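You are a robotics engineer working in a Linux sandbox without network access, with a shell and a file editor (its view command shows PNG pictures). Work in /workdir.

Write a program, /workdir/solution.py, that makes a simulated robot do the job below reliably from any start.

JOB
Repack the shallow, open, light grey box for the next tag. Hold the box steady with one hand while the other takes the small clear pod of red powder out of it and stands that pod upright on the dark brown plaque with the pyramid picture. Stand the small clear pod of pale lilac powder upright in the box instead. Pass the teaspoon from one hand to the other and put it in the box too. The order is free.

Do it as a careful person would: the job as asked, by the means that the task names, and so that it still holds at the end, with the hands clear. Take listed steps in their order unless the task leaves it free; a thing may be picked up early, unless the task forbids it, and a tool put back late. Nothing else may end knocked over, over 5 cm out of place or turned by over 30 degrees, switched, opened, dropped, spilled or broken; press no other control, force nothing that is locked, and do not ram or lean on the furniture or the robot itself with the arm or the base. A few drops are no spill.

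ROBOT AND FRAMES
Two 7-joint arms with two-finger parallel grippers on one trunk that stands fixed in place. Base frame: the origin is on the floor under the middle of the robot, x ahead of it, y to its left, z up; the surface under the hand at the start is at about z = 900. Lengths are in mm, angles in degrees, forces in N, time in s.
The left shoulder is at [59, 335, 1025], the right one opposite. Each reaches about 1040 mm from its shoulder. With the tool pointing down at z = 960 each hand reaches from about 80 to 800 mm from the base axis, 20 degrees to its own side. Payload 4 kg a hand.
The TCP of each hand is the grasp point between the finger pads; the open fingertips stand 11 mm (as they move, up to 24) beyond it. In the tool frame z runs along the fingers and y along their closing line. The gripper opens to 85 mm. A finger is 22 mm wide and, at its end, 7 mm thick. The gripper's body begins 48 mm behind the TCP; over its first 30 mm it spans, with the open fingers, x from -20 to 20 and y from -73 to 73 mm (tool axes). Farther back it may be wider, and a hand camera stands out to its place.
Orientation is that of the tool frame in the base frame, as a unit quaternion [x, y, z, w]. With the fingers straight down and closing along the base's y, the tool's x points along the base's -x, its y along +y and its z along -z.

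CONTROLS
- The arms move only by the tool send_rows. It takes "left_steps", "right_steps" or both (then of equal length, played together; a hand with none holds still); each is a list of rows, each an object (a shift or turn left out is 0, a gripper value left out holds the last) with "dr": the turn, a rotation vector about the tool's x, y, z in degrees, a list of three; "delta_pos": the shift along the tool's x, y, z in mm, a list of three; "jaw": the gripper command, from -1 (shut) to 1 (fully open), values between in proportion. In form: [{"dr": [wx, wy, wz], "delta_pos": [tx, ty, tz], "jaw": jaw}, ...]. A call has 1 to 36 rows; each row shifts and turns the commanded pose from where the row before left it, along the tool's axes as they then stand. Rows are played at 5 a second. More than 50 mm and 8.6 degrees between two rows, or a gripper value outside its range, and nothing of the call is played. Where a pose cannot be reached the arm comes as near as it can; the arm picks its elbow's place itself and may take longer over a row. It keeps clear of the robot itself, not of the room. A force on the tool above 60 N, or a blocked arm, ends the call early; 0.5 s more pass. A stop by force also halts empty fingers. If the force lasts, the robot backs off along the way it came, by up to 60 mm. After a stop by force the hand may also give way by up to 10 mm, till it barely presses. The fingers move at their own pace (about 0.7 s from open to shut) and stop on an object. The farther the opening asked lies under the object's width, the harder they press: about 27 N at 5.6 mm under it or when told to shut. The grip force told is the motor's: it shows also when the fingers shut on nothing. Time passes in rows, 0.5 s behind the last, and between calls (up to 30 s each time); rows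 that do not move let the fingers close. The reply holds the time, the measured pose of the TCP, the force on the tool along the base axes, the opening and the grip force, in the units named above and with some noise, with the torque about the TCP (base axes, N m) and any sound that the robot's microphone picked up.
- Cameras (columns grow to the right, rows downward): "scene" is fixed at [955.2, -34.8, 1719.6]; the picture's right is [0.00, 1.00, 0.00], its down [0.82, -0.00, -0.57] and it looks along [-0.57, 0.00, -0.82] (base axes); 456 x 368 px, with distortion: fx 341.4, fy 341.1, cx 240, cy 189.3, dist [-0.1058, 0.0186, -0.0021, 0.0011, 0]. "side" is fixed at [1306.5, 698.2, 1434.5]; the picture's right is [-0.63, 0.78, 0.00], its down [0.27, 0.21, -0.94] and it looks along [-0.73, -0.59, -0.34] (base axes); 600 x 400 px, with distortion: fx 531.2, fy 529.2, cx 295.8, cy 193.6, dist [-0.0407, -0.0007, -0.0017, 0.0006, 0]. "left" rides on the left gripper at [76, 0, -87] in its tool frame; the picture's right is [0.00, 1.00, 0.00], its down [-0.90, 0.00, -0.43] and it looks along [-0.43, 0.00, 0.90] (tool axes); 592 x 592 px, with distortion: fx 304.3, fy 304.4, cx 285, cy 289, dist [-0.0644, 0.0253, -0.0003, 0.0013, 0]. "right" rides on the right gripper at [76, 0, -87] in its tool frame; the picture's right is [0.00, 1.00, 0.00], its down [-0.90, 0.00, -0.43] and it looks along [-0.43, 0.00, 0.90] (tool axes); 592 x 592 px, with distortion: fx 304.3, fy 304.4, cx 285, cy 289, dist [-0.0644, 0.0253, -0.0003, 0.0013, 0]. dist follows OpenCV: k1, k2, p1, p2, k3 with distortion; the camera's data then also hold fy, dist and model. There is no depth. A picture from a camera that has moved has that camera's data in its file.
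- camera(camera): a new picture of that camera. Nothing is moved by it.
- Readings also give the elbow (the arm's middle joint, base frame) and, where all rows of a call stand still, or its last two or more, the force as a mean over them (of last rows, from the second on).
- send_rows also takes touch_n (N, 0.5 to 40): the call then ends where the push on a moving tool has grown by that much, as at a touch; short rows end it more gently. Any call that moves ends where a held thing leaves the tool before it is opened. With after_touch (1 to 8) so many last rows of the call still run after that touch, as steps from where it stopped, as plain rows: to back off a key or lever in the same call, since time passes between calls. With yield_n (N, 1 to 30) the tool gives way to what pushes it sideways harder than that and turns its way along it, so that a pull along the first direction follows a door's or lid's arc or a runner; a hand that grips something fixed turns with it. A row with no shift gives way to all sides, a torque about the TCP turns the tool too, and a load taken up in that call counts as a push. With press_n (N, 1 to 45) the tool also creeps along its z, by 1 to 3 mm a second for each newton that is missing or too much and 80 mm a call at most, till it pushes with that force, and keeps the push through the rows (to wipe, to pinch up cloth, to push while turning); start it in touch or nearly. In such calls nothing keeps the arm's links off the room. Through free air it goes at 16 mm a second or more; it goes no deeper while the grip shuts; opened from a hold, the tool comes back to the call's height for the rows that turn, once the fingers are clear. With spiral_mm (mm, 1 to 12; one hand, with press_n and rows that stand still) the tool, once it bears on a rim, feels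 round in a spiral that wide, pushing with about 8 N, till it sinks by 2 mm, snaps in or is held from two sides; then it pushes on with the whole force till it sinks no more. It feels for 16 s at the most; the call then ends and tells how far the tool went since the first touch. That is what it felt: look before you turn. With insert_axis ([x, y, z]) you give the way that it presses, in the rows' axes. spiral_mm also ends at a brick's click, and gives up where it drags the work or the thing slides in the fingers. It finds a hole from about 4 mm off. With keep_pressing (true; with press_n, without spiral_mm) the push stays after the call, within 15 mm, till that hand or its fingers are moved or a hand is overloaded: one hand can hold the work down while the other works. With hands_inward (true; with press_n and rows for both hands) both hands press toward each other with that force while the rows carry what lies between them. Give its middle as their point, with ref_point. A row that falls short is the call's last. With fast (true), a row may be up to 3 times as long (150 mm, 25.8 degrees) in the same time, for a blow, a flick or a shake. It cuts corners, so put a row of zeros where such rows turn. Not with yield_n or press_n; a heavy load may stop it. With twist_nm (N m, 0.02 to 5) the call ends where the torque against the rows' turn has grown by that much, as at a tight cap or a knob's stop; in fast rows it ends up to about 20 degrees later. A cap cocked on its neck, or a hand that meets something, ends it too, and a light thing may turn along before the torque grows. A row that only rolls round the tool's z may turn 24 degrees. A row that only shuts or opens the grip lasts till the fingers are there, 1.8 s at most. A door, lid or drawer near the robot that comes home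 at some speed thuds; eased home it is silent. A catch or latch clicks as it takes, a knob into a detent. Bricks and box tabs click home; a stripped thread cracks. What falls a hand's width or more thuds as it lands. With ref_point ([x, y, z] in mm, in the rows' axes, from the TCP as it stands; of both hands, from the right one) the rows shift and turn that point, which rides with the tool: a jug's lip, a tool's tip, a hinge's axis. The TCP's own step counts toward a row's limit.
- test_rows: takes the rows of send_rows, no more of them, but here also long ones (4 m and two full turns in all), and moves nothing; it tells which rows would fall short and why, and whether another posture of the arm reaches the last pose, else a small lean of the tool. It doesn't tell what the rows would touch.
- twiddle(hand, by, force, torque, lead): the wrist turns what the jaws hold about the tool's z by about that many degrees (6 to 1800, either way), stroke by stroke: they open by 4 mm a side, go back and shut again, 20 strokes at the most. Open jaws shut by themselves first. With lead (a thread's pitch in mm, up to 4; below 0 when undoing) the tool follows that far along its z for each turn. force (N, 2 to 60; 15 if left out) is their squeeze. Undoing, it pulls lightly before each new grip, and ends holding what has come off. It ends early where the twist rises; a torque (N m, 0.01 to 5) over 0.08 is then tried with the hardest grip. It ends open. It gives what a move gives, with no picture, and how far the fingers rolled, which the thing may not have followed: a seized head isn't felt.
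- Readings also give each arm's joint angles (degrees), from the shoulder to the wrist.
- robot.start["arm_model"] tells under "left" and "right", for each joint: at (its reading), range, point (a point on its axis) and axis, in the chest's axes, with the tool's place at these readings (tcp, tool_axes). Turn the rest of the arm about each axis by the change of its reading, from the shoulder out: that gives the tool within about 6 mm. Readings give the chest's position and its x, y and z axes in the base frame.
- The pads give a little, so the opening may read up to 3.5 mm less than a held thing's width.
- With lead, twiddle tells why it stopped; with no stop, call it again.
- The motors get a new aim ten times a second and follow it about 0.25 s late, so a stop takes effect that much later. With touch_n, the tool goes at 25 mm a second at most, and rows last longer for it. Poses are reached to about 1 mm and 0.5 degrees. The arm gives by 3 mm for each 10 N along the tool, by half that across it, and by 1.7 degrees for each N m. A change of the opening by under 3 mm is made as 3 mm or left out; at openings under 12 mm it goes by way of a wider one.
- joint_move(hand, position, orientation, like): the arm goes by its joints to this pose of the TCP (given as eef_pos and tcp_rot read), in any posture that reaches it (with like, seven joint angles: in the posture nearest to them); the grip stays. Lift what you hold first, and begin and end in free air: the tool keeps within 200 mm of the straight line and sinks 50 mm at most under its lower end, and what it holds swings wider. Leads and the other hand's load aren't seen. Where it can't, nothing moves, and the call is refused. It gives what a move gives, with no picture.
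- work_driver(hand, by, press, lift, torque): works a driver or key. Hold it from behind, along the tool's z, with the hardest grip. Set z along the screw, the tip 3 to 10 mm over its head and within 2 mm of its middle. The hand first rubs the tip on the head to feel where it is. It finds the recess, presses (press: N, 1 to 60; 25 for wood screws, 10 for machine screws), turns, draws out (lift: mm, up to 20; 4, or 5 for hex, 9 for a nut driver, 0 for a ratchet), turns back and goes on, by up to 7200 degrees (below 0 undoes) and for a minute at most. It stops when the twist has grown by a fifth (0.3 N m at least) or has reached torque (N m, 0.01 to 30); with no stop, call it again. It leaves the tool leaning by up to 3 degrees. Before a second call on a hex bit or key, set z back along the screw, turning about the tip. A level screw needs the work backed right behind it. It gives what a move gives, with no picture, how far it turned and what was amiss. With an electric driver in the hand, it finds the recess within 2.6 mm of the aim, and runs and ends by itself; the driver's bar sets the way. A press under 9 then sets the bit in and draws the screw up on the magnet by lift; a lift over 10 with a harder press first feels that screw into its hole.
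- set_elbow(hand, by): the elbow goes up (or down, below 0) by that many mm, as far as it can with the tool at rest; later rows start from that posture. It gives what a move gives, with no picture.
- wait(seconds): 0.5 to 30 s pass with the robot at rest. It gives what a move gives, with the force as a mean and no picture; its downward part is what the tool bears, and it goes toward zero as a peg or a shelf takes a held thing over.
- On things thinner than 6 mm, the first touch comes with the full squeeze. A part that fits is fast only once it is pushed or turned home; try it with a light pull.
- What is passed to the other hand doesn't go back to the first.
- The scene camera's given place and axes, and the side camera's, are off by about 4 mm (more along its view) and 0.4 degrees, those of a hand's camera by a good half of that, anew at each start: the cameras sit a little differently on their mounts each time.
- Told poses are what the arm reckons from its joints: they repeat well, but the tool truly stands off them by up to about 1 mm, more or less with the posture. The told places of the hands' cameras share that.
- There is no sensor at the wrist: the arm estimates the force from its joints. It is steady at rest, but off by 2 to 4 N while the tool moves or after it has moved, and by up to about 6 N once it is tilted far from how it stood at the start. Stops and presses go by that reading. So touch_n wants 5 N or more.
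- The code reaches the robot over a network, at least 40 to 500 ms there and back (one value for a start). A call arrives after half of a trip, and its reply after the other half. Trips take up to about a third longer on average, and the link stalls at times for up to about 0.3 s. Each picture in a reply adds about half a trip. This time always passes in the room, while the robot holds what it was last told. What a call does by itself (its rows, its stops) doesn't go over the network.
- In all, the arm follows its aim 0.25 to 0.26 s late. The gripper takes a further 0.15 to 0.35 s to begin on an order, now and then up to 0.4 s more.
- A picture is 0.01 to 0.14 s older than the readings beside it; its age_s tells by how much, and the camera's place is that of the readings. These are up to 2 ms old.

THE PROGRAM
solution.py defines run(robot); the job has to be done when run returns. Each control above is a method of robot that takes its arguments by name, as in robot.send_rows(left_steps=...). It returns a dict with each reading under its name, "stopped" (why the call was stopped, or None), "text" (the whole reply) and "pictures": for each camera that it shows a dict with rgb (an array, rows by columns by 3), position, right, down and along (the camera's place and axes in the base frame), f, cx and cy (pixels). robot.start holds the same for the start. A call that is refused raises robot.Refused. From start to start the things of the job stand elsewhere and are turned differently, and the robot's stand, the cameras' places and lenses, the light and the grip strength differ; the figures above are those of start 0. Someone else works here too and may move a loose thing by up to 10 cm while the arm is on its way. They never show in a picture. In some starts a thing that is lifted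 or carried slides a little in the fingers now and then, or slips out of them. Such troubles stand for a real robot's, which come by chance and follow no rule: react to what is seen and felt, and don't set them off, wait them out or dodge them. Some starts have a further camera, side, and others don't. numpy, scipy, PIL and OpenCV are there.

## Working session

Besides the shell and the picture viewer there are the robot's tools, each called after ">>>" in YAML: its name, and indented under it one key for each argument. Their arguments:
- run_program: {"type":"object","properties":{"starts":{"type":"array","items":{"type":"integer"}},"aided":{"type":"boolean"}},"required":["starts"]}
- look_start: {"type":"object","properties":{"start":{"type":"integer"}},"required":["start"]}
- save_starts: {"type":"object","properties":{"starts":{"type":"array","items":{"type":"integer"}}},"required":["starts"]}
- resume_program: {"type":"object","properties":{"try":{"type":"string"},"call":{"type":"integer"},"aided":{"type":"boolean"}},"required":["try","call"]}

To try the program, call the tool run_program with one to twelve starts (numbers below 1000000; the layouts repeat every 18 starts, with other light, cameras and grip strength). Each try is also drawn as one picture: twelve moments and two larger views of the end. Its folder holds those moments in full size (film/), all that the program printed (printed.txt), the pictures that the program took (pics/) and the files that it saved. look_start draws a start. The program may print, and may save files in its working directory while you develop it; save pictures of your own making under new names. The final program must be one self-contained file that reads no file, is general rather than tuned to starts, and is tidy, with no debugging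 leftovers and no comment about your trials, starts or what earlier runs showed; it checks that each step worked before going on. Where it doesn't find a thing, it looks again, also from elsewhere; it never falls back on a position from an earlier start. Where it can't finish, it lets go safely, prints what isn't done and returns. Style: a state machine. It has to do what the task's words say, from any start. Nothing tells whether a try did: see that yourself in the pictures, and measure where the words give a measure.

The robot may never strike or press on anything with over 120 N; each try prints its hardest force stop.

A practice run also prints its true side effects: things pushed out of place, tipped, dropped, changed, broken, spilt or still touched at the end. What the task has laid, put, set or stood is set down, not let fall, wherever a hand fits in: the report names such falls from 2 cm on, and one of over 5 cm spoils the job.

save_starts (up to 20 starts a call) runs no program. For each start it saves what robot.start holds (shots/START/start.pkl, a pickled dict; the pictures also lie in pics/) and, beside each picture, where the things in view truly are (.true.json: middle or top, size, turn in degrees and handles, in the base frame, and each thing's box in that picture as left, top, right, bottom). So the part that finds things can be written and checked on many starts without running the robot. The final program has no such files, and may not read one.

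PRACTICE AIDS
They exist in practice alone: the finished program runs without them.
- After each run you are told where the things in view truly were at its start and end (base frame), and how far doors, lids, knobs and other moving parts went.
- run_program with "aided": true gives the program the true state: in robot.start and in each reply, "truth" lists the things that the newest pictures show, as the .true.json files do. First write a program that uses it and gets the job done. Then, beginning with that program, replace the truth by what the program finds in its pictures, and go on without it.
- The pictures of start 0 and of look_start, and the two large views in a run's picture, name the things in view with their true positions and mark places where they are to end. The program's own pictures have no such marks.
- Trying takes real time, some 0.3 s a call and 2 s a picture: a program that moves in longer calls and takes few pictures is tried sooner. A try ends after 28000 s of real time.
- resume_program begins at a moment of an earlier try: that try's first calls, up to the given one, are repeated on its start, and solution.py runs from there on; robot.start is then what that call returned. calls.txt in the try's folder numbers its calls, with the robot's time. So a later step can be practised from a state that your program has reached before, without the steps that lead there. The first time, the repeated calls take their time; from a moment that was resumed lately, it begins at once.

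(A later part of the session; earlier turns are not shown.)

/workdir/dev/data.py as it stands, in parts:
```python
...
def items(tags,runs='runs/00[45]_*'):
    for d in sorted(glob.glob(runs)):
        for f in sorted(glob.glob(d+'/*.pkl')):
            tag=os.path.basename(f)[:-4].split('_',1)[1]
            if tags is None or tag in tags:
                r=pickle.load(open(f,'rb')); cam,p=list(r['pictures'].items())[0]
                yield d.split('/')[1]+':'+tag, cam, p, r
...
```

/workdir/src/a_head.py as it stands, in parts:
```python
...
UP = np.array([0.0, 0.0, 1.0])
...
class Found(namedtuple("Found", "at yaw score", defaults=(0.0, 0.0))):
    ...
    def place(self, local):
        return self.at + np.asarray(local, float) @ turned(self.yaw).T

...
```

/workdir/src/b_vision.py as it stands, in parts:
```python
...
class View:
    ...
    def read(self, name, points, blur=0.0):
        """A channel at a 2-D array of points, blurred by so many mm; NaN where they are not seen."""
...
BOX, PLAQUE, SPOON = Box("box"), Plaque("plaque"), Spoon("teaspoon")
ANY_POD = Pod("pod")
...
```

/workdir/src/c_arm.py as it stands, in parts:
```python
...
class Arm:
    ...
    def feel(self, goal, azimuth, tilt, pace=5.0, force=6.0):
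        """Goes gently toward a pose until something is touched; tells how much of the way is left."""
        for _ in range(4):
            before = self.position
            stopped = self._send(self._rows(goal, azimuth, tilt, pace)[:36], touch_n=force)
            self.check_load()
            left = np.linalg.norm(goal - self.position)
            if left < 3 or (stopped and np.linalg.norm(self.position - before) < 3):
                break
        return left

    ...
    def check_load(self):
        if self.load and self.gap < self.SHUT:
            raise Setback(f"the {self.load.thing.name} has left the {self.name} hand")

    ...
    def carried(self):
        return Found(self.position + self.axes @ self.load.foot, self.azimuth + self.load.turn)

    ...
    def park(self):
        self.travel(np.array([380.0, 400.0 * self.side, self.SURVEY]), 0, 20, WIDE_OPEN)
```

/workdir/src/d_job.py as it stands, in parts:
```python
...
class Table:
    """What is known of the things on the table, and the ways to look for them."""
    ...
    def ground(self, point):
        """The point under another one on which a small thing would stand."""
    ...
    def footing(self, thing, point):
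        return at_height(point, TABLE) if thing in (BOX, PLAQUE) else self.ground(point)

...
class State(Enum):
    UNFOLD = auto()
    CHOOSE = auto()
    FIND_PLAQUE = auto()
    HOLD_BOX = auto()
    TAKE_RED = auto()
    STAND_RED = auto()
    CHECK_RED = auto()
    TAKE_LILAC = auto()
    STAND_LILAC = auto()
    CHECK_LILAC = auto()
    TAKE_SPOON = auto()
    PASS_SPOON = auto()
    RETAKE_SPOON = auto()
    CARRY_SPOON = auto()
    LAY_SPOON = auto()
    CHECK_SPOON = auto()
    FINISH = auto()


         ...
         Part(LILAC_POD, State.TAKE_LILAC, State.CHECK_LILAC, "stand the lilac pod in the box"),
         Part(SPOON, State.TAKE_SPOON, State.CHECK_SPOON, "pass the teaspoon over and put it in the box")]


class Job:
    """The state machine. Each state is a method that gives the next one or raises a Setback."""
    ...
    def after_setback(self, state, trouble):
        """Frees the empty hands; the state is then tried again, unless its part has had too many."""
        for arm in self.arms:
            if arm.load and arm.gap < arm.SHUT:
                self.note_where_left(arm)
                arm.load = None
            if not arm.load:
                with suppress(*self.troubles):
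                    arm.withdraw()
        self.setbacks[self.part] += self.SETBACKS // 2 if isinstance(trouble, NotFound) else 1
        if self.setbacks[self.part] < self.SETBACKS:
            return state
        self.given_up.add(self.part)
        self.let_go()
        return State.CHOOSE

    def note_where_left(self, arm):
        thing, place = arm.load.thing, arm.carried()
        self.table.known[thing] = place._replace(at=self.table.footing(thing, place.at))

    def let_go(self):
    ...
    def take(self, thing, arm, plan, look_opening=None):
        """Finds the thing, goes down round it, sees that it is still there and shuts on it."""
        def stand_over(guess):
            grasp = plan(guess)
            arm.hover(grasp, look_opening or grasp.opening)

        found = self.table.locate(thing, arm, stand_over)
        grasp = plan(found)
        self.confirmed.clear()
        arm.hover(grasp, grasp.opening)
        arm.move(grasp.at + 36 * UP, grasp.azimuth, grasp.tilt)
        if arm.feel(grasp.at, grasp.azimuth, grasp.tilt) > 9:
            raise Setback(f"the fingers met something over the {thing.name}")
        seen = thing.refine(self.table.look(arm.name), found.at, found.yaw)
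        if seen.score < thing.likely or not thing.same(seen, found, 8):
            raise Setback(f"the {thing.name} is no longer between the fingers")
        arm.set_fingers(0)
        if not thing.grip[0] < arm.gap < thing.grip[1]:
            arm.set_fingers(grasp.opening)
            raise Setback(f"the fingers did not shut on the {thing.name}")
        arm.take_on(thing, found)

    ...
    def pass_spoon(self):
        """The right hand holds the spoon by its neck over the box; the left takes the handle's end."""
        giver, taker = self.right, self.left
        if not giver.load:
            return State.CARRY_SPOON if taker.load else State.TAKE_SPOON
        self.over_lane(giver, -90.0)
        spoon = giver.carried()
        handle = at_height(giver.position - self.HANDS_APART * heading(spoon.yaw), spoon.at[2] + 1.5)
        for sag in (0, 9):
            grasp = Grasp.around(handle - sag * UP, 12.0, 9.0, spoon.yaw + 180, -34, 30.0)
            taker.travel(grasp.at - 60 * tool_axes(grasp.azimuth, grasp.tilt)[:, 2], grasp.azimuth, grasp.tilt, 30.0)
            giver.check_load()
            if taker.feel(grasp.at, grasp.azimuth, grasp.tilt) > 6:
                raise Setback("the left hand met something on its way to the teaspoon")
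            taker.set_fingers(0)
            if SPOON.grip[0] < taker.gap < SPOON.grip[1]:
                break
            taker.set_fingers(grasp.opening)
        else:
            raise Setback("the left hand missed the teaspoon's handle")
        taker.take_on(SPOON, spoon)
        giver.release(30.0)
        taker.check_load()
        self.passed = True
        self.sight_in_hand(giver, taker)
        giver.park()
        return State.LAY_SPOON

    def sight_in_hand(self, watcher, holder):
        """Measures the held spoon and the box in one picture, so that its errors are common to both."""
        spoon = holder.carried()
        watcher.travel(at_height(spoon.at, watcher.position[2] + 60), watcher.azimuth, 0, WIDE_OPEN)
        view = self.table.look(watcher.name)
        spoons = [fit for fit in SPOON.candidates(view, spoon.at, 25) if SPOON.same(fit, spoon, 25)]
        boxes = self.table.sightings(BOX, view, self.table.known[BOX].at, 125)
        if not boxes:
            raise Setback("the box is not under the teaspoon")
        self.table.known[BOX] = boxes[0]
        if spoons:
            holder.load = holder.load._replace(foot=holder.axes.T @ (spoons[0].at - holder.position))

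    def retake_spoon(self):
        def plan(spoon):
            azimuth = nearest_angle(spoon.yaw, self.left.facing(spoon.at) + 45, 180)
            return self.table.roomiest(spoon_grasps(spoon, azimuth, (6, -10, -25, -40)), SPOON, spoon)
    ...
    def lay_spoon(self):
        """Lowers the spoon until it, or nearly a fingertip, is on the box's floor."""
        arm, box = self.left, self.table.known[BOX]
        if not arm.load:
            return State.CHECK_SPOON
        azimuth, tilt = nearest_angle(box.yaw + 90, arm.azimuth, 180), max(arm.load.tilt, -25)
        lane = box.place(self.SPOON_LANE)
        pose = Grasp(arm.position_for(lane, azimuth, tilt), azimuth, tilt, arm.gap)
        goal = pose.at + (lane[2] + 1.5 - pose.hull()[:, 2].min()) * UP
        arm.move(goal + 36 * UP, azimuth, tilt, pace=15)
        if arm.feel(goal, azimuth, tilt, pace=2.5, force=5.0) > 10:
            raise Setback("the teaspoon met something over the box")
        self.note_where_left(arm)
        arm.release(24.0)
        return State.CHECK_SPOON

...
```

View /workdir/pics/spv.png

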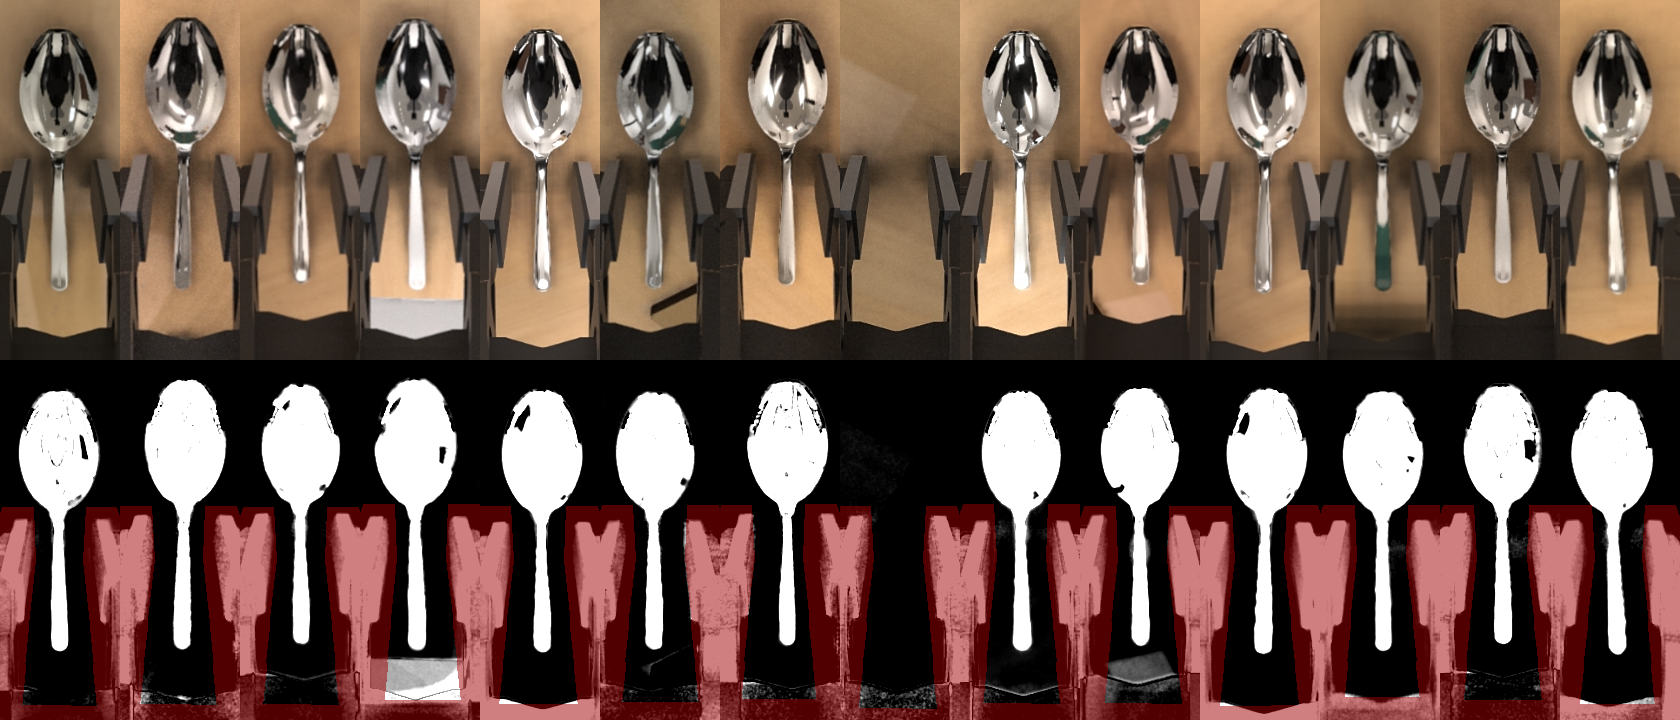

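```bash
cd /workdir && python3 - <<'E'
s=open('src/d_job.py').read()
s=s.replace("    PASS_SPOON = auto()\n","    PASS_SPOON = auto()\n    SIGHT_SPOON = auto()\n")
s=s.replace('''        taker.check_load()
        self.passed = True
        self.sight_in_hand(giver, taker)
        giver.park()
        return State.LAY_SPOON

    def sight_in_hand(self, watcher, holder):
        """Measures the held spoon and the box in one picture, so that its errors are common to both."""
        spoon = holder.carried()
''','''        taker.check_load()
        return State.SIGHT_SPOON

    def sight_spoon(self):
        """Measures the held spoon and the box in one picture, so that its errors are common to both."""
        watcher, holder = self.right, self.left
        spoon = holder.carried()
''')
s=s.replace('''(spoons[0].at - holder.position))

''','''(spoons[0].at - holder.position))
        watcher.park()
        return State.LAY_SPOON

''')
s=s.replace("            return state\n        self.given_up","            return RESUME_AT.get(state, state)\n        self.given_up")
s=s.replace('''put it in the box")]

''','''put it in the box")]
RESUME_AT = {State.SIGHT_SPOON: State.CARRY_SPOON, State.LAY_SPOON: State.CARRY_SPOON}

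''')
s=s.replace('''        self.table.known[thing] = place._replace(at=self.table.footing(thing, place.at))
''','''        if thing is not BOX:
            self.table.known[thing] = place._replace(at=self.table.ground(place.at))
''')
s=s.replace("grasp.tilt) > 9:","grasp.tilt) > 7:").replace("goal + 36 * UP, azimuth, tilt, pace=15","goal + 30 * UP, azimuth, tilt, pace=15")
open('src/d_job.py','w').write(s)
s=open('src/c_arm.py').read()
s=s.replace("if left < 3 or","if left < 3.5 or")
open('src/c_arm.py','w').write(s)
E
cat > dev/harness.py <<'E'


# ======== dev harness
import builtins, pickle, time, traceback
_log = open('log.txt', 'w')
def log(*a): builtins.print(*a, file=_log, flush=True)
def print(*a):
    log('!!', *a); builtins.print(*[str(x)[:110] for x in a])
NAMES = ('powder tray', 'red powder jar', 'lilac powder jar', 'rust plaque', 'teaspoon')
class Proxy:
    def __init__(s, r):
        s._r = r; s.start = r.start; s.Refused = r.Refused; s.n = 0; s.pic = 0; s.T = {}; s.rd = dict(r.start); s.truth(r.start); s.shots = []
    def truth(s, r):
        for t in r.get('truth', []) or []:
            if t['name'] in NAMES and 'centre' in t:
                o = s.T.get(t['name'])
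                if o is None or np.abs(np.array(o['centre']) - t['centre']).max() > 1.5 or abs(o['tilt'] - t['tilt']) > 1 or abs(o['yaw'] - t['yaw']) > 2:
                    log('      T', t['name'], t['centre'], 'yaw', t['yaw'], 'tilt', t['tilt']); s.T[t['name']] = t
    def __getattr__(s, name):
        def call(**kw):
            hook(s, name, kw)
            r = getattr(s._r, name)(**kw); s.n += 1; s.rd.update(r)
            if name == 'camera':
                s.pic += 1; log(f'   {s.n} cam', kw['camera'], 'pic', s.pic); s.truth(r)
                d = {k: v for k, v in s.rd.items() if k not in ('pictures', 'arm_model', 'text')}
                p = dict(r['pictures'][kw['camera']]); p['rgb'] = cv2.imencode('.png', np.ascontiguousarray(p['rgb']))[1]
                d['pictures'] = {kw['camera']: p}
                pickle.dump(d, open(f'{s.pic:03d}_{STATE[0]}.pkl', 'wb'))
            else:
                h = kw.get('hand') or ('left' if 'left_steps' in kw else 'right')
                log(f'   {s.n} t{r["time"]:.0f} {name[:5]} {h[0]} n={len(kw.get(h + "_steps", []))}{" touch" if "touch_n" in kw else ""}', r[h + '_eef_pos'], 'gap', r[h + '_finger_gap'], 'F', r[h + '_force'], 'j', [round(j) for j in r[h + '_joint angles']], 'STOP ' + r['stopped'][:120] if r['stopped'] else '',
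                    ' '.join(l for l in r['text'].split('\n') if 'sound' in l or 'heard' in l or 'microphone' in l)[:150])
            return r
        return call
def hook(s, name, kw): pass
STATE = ['']
def _wrap(name):
    f = getattr(Job, name)
    def g(self):
        STATE[0] = name; log('STATE', name); return f(self)
    setattr(Job, name, g)
for _s in State:
    if _s is not State.FINISH: _wrap(_s.name.lower())
_sight = Table.sightings
def _s2(self, thing, view, near, reach):
    F = _sight(self, thing, view, near, reach)
    if thing is not ANY_POD or len(F) > 1: log('      see', thing.name, [(f.at.round(1).tolist(), round(f.yaw, 1), round(f.score, 2)) for f in F[:3]])
    return F
Table.sightings = _s2
def run(robot):
    try: Job(Proxy(robot)).run()
    except Exception: log(traceback.format_exc()); raise
E
cat > build.sh <<'E'
#!/bin/bash
cd /workdir
cat src/a_head.py src/b_vision.py src/c_arm.py src/d_job.py > final.py
if [ "$1" = final ]; then cp final.py solution.py; else cat final.py dev/harness.py $2 > solution.py; fi
python3 -m pyflakes final.py 2>/dev/null; python3 -c "import ast;ast.parse(open('solution.py').read())"; wc -l final.py
E
chmod +x build.sh; ./build.sh; df -h /workdir | tail -1
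```

```text
986 final.py
/dev/vda        252G  2.2G   79G   3% /
```

>>> run_program:
  starts: [54,57]
  aided: true

```text
start 54: the program ran to its end; ended at 160 s after 98 calls; force stops 0; side effects: none; picture: runs/007_start54/film.png
truly, at the start (base frame, mm): powder tray middle [400.0, -110.0, 911.0], turned -90.0 degrees; red powder jar middle [400.0, -80.0, 918.0], turned -90.0 degrees; rust plaque middle [446.0, 126.0, 907.0], turned -11.0 degrees; lilac powder jar middle [765.0, 42.0, 914.0], turned 160.0 degrees; powder tray top [400.0, -110.0, 904.0], turned -90.0 degrees; teaspoon middle [528.0, -95.0, 907.0], turned 85.0 degrees; red powder lid middle [400.0, -80.0, 929.0], turned -90.0 degrees; long board middle [625.0, -180.0, 903.0], turned -90.0 degrees; gear stencil middle [588.0, 118.0, 901.0], its own corners [[567.0, 245.0, 902.0], [547.0, -4.0, 900.0], [609.0, -9.0, 901.0], [629.0, 240.0, 902.0]], 100% lying open; heat tool switch middle [600.0, -425.0, 961.0], slid to 0.0 (shut 0.0, open 12.0); heat tool middle [565.0, -425.0, 928.0], turned -90.0 degrees; word stencil middle [684.0, 146.0, 901.0], its own corners [[592.0, 229.0, 901.0], [598.0, 57.0, 900.0], [776.0, 64.0, 900.0], [770.0, 236.0, 901.0]], 100% lying open; wave stencil middle [619.0, 4.0, 900.0], its own corners [[601.0, 60.0, 901.0], [597.0, -50.0, 900.0], [637.0, -51.0, 900.0], [641.0, 59.0, 901.0]], 100% lying open; remedy word stamp middle [720.0, -168.0, 912.0], turned -103.0 degrees; cream mount board middle [745.0, -295.0, 901.0], turned -86.0 degrees; blue art tile middle [688.0, 7.0, 902.0], turned -105.0 degrees
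truly, at the end (base frame, mm): powder tray middle [400.0, -111.0, 911.0], turned -90.0 degrees; red powder jar middle [446.0, 126.0, 928.0], turned -90.0 degrees; rust plaque middle [446.0, 126.0, 907.0], turned -11.0 degrees; lilac powder jar middle [423.0, -131.0, 918.0], turned 160.0 degrees; powder tray top [400.0, -111.0, 904.0], turned -90.0 degrees; teaspoon middle [374.0, -109.0, 911.0], turned -91.0 degrees; heat tool switch middle [600.0, -425.0, 961.0], slid to 0.0 (shut 0.0, open 12.0); heat tool middle [565.0, -425.0, 928.0], turned -90.0 degrees; wooden rubbing stick middle [595.0, 493.0, 902.0], turned -142.0 degrees; lilac powder lid middle [423.0, -131.0, 929.0], turned 160.0 degrees; red powder lid middle [446.0, 126.0, 939.0], turned -90.0 degrees; frosted table mat middle [690.0, 441.0, 901.0], turned -90.0 degrees; brown craft sheet middle [692.0, 439.0, 901.0], its own corners [[543.0, 639.0, 901.0], [542.0, 239.0, 901.0], [841.0, 238.0, 901.0], [842.0, 638.0, 901.0]], 100% lying open; long board middle [625.0, -180.0, 903.0], turned -90.0 degrees; rub-on transfer sheet middle [546.0, 689.0, 901.0], its own corners [[424.0, 729.0, 900.0], [468.0, 587.0, 901.0], [668.0, 649.0, 902.0], [625.0, 790.0, 900.0]], 100% lying open; gear stencil middle [588.0, 118.0, 901.0], its own corners [[567.0, 245.0, 902.0], [547.0, -4.0, 900.0], [609.0, -9.0, 901.0], [629.0, 240.0, 902.0]], 100% lying open
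truly, parts that move: heat tool switch slides from 0 (shut) to 12 (open) mm: 0 at the start, 0 to 0 on the way, 0 at the end

start 57: the program ran to its end; ended at 175 s after 110 calls; force stops 0; side effects: none; picture: runs/007_start57/film.png
truly, at the start (base frame, mm): powder tray middle [450.0, -110.0, 911.0], turned -90.0 degrees; red powder jar middle [450.0, -80.0, 918.0], turned -90.0 degrees; rust plaque middle [447.0, 284.0, 907.0], turned 138.0 degrees; lilac powder jar middle [815.0, 42.0, 914.0], turned 160.0 degrees; powder tray top [450.0, -110.0, 904.0], turned -90.0 degrees; teaspoon middle [456.0, -417.0, 907.0], turned 92.0 degrees; red powder lid middle [450.0, -80.0, 929.0], turned -90.0 degrees; gear stencil middle [638.0, 118.0, 901.0], its own corners [[617.0, 245.0, 902.0], [597.0, -4.0, 900.0], [659.0, -9.0, 901.0], [679.0, 240.0, 902.0]], 100% lying open; wave stencil middle [669.0, 4.0, 900.0], its own corners [[651.0, 60.0, 901.0], [647.0, -50.0, 900.0], [687.0, -51.0, 900.0], [691.0, 59.0, 901.0]], 100% lying open; long board middle [675.0, -180.0, 903.0], turned -90.0 degrees; word stencil middle [734.0, 146.0, 901.0], its own corners [[642.0, 229.0, 901.0], [648.0, 57.0, 900.0], [826.0, 64.0, 900.0], [820.0, 236.0, 901.0]], 100% lying open; heat tool switch middle [650.0, -425.0, 961.0], slid to 0.0 (shut 0.0, open 12.0); heat tool middle [615.0, -425.0, 928.0], turned -90.0 degrees; blue art tile middle [738.0, 7.0, 902.0], turned -105.0 degrees; remedy word stamp middle [770.0, -168.0, 912.0], turned -103.0 degrees; lilac powder lid middle [815.0, 42.0, 925.0], turned 160.0 degrees
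truly, at the end (base frame, mm): powder tray middle [449.0, -110.0, 911.0], turned -90.0 degrees; red powder jar middle [449.0, 283.0, 928.0], turned -90.0 degrees; rust plaque middle [447.0, 284.0, 907.0], turned 138.0 degrees; lilac powder jar middle [473.0, -128.0, 918.0], turned 160.0 degrees; powder tray top [449.0, -110.0, 904.0], turned -90.0 degrees; teaspoon middle [423.0, -112.0, 911.0], turned -89.0 degrees; red powder lid middle [448.0, 283.0, 939.0], turned -90.0 degrees; heat tool switch middle [650.0, -425.0, 961.0], slid to 0.0 (shut 0.0, open 12.0); heat tool middle [615.0, -425.0, 928.0], turned -90.0 degrees; lilac powder lid middle [473.0, -128.0, 929.0], turned 160.0 degrees; wooden rubbing stick middle [645.0, 493.0, 902.0], turned -142.0 degrees; rub-on transfer sheet middle [596.0, 689.0, 901.0], its own corners [[474.0, 729.0, 900.0], [518.0, 587.0, 901.0], [718.0, 649.0, 902.0], [675.0, 790.0, 900.0]], 100% lying open; frosted table mat middle [740.0, 441.0, 901.0], turned -90.0 degrees; brown craft sheet middle [742.0, 439.0, 901.0], its own corners [[593.0, 639.0, 901.0], [592.0, 239.0, 901.0], [891.0, 238.0, 901.0], [892.0, 638.0, 901.0]], 100% lying open; long board middle [675.0, -180.0, 903.0], turned -90.0 degrees
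truly, parts that move: heat tool switch slides from 0 (shut) to 12 (open) mm: 0 at the start, 0 to 0 on the way, 0 at the end
TAKE_SPOON: stopped in row 4 (right hand): the held thing left the tool; the commanded pose is now the measure
```

```bash
cd /workdir && wc -l src/*; cut -c1-190 runs/007_start57/log.txt | sed -e 's/ F \[[^]]*\]//' -e 's/ j \[[^]]*\]//' | grep -v ' cam '
```

```text
   79 src/a_head.py
  269 src/b_vision.py
  192 src/c_arm.py
  446 src/d_job.py
  986 total
      T powder tray [450.0, -110.0, 911.0] yaw -90.0 tilt 0
      T red powder jar [450.0, -80.0, 918.0] yaw -90.0 tilt 0
      T rust plaque [447.0, 284.0, 907.0] yaw 138.0 tilt 0
      T lilac powder jar [815.0, 42.0, 914.0] yaw 160.0 tilt 0
      T teaspoon [456.0, -417.0, 907.0] yaw 92.0 tilt 0
STATE unfold
   1 t9 joint l n=0 [330.3, 230.0, 1159.8] gap 85.2  
   2 t18 joint r n=0 [330.3, -230.2, 1160.0] gap 85.2  
STATE choose
STATE find_plaque
      see plaque [([446.3, 287.9, 900.0], -41.5, 0.93)]
   4 t21 send_ l n=4 [385.4, 287.0, 1030.1] gap 85.2  
      see plaque [([445.3, 287.5, 900.0], -41.6, 0.93)]
STATE hold_box
      see box [([447.2, -108.8, 900.0], 0.0, 0.91), ([446.9, -118.9, 900.0], 0.3, 0.47), ([446.6, -93.1, 900.0], -0.4, 0.42)]
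   7 t23 send_ r n=5 [431.0, -192.7, 999.7] gap 85.2  
      see box [([447.5, -109.3, 900.0], 0.4, 0.87), ([420.1, -136.2, 900.0], 89.8, 0.59), ([447.5, -90.2, 900.0], 0.0, 0.48)]
   9 t25 send_ r n=1 [431.7, -194.2, 1000.3] gap 30.0  
   10 t26 send_ r n=1 [432.8, -193.9, 969.3] gap 30.0  
   11 t28 send_ r n=8 touch [431.7, -193.5, 934.6] gap 30.0  
   13 t30 send_ r n=1 [431.6, -193.7, 934.3] gap 2.8  
STATE take_red
   14 t33 send_ l n=11 [447.4, -71.2, 1000.3] gap 64.4  
      see red pod [([450.7, -78.5, 904.0], 0.0, 0.67)]
   16 t35 send_ l n=1 [451.0, -73.6, 1000.2] gap 64.4  
   17 t35 send_ l n=1 [450.9, -73.9, 971.8] gap 64.4  
   18 t38 send_ l n=8 touch [450.2, -73.9, 935.4] gap 64.4  
   20 t40 send_ l n=1 [450.2, -73.9, 935.6] gap 42.4  
STATE stand_red
   21 t41 send_ l n=2 [449.9, -73.6, 964.8] gap 42.4  
   22 t45 send_ l n=15 [445.1, 292.0, 963.2] gap 42.4  
      T red powder jar [445.0, 286.0, 946.0] yaw -90.0 tilt 0
      see plaque [([448.6, 284.4, 900.0], -41.5, 0.82)]
   24 t46 send_ l n=1 [448.6, 288.1, 964.4] gap 42.4  
   25 t49 send_ l n=11 touch [448.6, 289.7, 945.4] gap 42.4 STOP stopped in row 11 (left hand): the force on the tool changed by as muc
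   26 t50 send_ l n=1 [448.6, 289.8, 945.4] gap 62.4  
   27 t52 send_ l n=3 [448.4, 315.5, 1000.4] gap 62.4  
STATE check_red
   28 t54 send_ l n=11 [389.1, 284.7, 1029.5] gap 85.2  
      T red powder jar [449.0, 283.0, 928.0] yaw -90.0 tilt 0
      see red pod [([447.7, 285.8, 914.0], 0.0, 1.08)]
      see plaque [([445.6, 287.4, 900.0], -41.5, 0.93)]
STATE choose
   31 t57 send_ r n=1 [431.6, -193.7, 934.2] gap 30.0  
   32 t58 send_ r n=4 [393.8, -194.6, 1000.1] gap 30.0  
STATE take_lilac
   33 t60 send_ r n=6 [380.2, -398.9, 1161.8] gap 85.2  
   34 t62 send_ l n=4 [329.5, 229.5, 1160.1] gap 85.2  
      see lilac pod []
   36 t65 send_ l n=10 [740.7, 112.5, 1157.0] gap 85.2  
   37 t66 send_ l n=1 [739.8, 109.3, 1160.8] gap 85.2  
      see lilac pod [([816.9, 43.3, 900.0], 0.0, 0.71)]
      see pod [([816.9, 43.3, 900.0], 0.0, 0.71), ([913.4, 7.8, 900.0], 0.0, 0.54)]
   39 t69 send_ l n=5 [811.2, 46.1, 1000.0] gap 64.4  
      see lilac pod [([814.7, 44.5, 900.0], 0.0, 1.08)]
   41 t70 send_ l n=1 [808.8, 46.3, 1000.3] gap 64.4  
   42 t71 send_ l n=1 [808.4, 46.2, 965.9] gap 64.4  
   43 t73 send_ l n=8 touch [808.7, 47.1, 930.8] gap 64.4  
   45 t75 send_ l n=1 [808.5, 46.8, 931.0] gap 42.4  
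STATE stand_lilac
   46 t76 send_ l n=3 [809.2, 47.2, 963.4] gap 42.4  
   47 t82 send_ l n=16 [463.0, -127.7, 964.5] gap 42.4  
      T lilac powder jar [470.0, -130.0, 947.0] yaw 161.0 tilt 0
      see box [([449.6, -107.8, 900.0], 0.0, 0.63), ([422.5, -134.1, 900.0], 88.9, 0.51), ([448.7, -92.9, 900.0], 0.6, 0.48)]
   49 t83 send_ l n=1 [466.2, -125.7, 964.5] gap 42.4  
   50 t86 send_ l n=16 touch [465.9, -125.7, 948.9] gap 42.4 STOP stopped in row 10 (left hand): the force on the tool changed by as mu
   51 t88 send_ l n=8 touch [465.5, -125.2, 934.6] gap 42.4  
   52 t89 send_ l n=1 [465.2, -124.9, 932.9] gap 62.4  
   53 t91 send_ l n=4 [415.1, -106.6, 999.9] gap 62.4  
STATE check_lilac
   54 t92 send_ l n=4 [412.4, -127.9, 1029.7] gap 85.2  
      T lilac powder jar [473.0, -128.0, 918.0] yaw 160.0 tilt 0
      see lilac pod [([471.9, -126.6, 904.0], 0.0, 0.66)]
   56 t94 send_ l n=1 [389.1, -107.8, 1029.8] gap 85.2  
      see box [([448.9, -107.6, 900.0], 0.6, 0.95), ([448.9, -109.7, 900.0], 0.6, 0.83), ([448.6, -94.7, 900.0], 0.3, 0.47)]
STATE choose
STATE take_spoon
   58 t98 send_ l n=12 [381.5, 398.8, 1160.0] gap 85.2  
   59 t100 send_ r n=4 [329.6, -230.0, 1160.0] gap 85.2  
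      see teaspoon [([454.3, -414.0, 900.0], 91.9, 0.95)]
      see pod [([550.8, -422.1, 900.0], 0.0, 0.43), ([509.8, -413.6, 900.0], 0.0, 0.41)]
   61 t105 send_ r n=12 [455.3, -407.6, 999.2] gap 85.2  
      see teaspoon [([453.7, -418.2, 900.0], 92.6, 0.97), ([560.8, -456.7, 900.0], 164.3, 0.59), ([549.2, -478.0, 900.0], 138.9, 0.45)]
      see pod [([512.8, -419.7, 900.0], 0.0, 0.43), ([547.3, -419.1, 900.0], 0.0, 0.4)]
   63 t107 send_ r n=1 [452.5, -411.9, 1000.3] gap 26.0  
   64 t108 send_ r n=1 [454.0, -412.6, 962.7] gap 26.0  
   65 t110 send_ r n=8 touch [453.3, -411.8, 927.1] gap 26.0  
   67 t112 send_ r n=1 [453.2, -411.8, 927.1] gap 6.4  
   68 t114 send_ r n=4 [453.2, -411.7, 973.6] gap 6.4  
   69 t115 send_ r n=4 [443.1, -312.9, 972.8] gap 0.0 STOP stopped in row 4 (right hand): the held thing left the tool; the commanded pose i
!! TAKE_SPOON: stopped in row 4 (right hand): the held thing left the tool; the commanded pose is now the measured one
   70 t116 send_ r n=2 [442.8, -313.1, 1000.6] gap 0.0  
STATE take_spoon
   71 t118 send_ l n=1 [379.9, 400.5, 1160.2] gap 85.2  
      see pod [([532.9, -407.1, 900.0], 0.0, 0.53), ([447.6, -359.3, 900.0], 0.0, 0.41)]
   72 t120 send_ r n=1 [442.9, -313.2, 1000.1] gap 85.2  
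      T teaspoon [448.0, -349.0, 907.0] yaw 93.0 tilt 18
      see teaspoon [([446.1, -351.6, 900.0], 92.0, 0.95)]
   74 t122 send_ r n=1 [445.8, -345.7, 1000.2] gap 85.2  
      see teaspoon [([445.9, -351.9, 900.0], 91.5, 0.94), ([562.9, -442.9, 900.0], -169.5, 0.61), ([562.8, -460.6, 900.0], 168.9, 0.53)]
   76 t124 send_ r n=1 [445.9, -345.6, 1000.2] gap 26.4  
   77 t125 send_ r n=1 [445.3, -345.7, 963.2] gap 26.4  
   78 t127 send_ r n=8 touch [446.6, -345.3, 926.9] gap 26.4  
   80 t129 send_ r n=1 [446.5, -345.3, 927.0] gap 6.4  
   81 t130 send_ r n=4 [446.1, -345.9, 972.7] gap 6.4  
   82 t132 send_ r n=5 [436.6, -245.7, 972.9] gap 6.4  
STATE pass_spoon
   83 t137 send_ r n=22 [422.4, -114.1, 973.2] gap 6.4  
      T teaspoon [422.0, -111.0, 953.0] yaw -89.0 tilt 8
      see box [([450.8, -109.1, 900.0], 0.4, 0.83), ([450.7, -153.2, 900.0], 0.4, 0.62), ([451.3, -163.0, 900.0], 0.6, 0.6)]
   85 t141 send_ l n=13 [422.6, -21.2, 1007.7] gap 30.4  
   86 t144 send_ l n=12 touch [421.7, -55.9, 959.4] gap 30.4  
   87 t145 send_ l n=1 [421.9, -55.5, 959.1] gap 9.2  
   88 t147 send_ r n=1 [422.5, -114.1, 973.0] gap 30.0  
   89 t148 send_ r n=2 [421.7, -114.1, 999.9] gap 30.0  
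STATE sight_spoon
   90 t149 send_ r n=2 [423.0, -107.6, 1060.1] gap 85.2  
      see box [([451.0, -108.6, 900.0], 0.4, 0.88), ([450.3, -68.7, 900.0], 0.4, 0.55), ([450.4, -56.3, 900.0], -0.4, 0.5)]
   92 t153 send_ r n=12 [379.6, -400.0, 1159.2] gap 85.2  
STATE lay_spoon
   93 t154 send_ l n=2 [423.1, -58.0, 962.5] gap 8.8  
   94 t157 send_ l n=12 touch [421.9, -59.5, 932.7] gap 8.8  
   95 t158 send_ l n=1 [421.7, -59.5, 932.6] gap 24.0  
   96 t159 send_ l n=3 [422.3, -27.3, 1000.7] gap 24.0  
STATE check_spoon
   97 t160 send_ r n=1 [379.6, -400.3, 1160.3] gap 85.2  
   98 t164 send_ l n=13 [364.5, -109.8, 1030.8] gap 85.2  
      T teaspoon [423.0, -112.0, 911.0] yaw -89.0 tilt 5
      see teaspoon [([421.7, -108.7, 904.0], -90.0, 0.66)]
   100 t166 send_ l n=1 [390.2, -108.2, 1029.9] gap 85.2  
      see box [([448.8, -107.7, 900.0], 0.4, 0.93), ([448.4, -89.8, 900.0], 0.7, 0.47), ([448.8, -120.3, 900.0], 0.4, 0.45)]
STATE choose
STATE check_lilac
   102 t167 send_ l n=1 [411.9, -127.3, 1029.9] gap 85.2  
      see lilac pod [([471.9, -126.5, 904.0], 0.0, 0.66)]
   104 t168 send_ l n=1 [388.7, -107.2, 1030.1] gap 85.2  
      see box [([449.0, -107.9, 900.0], 0.4, 0.94), ([448.9, -109.6, 900.0], 0.7, 0.84), ([448.7, -90.8, 900.0], 0.1, 0.47)]
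STATE choose
STATE check_red
   106 t172 send_ l n=9 [387.7, 286.7, 1030.6] gap 85.2  
      see red pod [([448.1, 285.6, 914.0], 0.0, 1.07)]
   108 t173 send_ l n=1 [385.7, 286.7, 1030.9] gap 85.2  
      see plaque [([445.4, 287.5, 900.0], -41.8, 0.93)]
STATE choose
   110 t175 send_ l n=4 [380.7, 400.1, 1160.1] gap 85.2  
```

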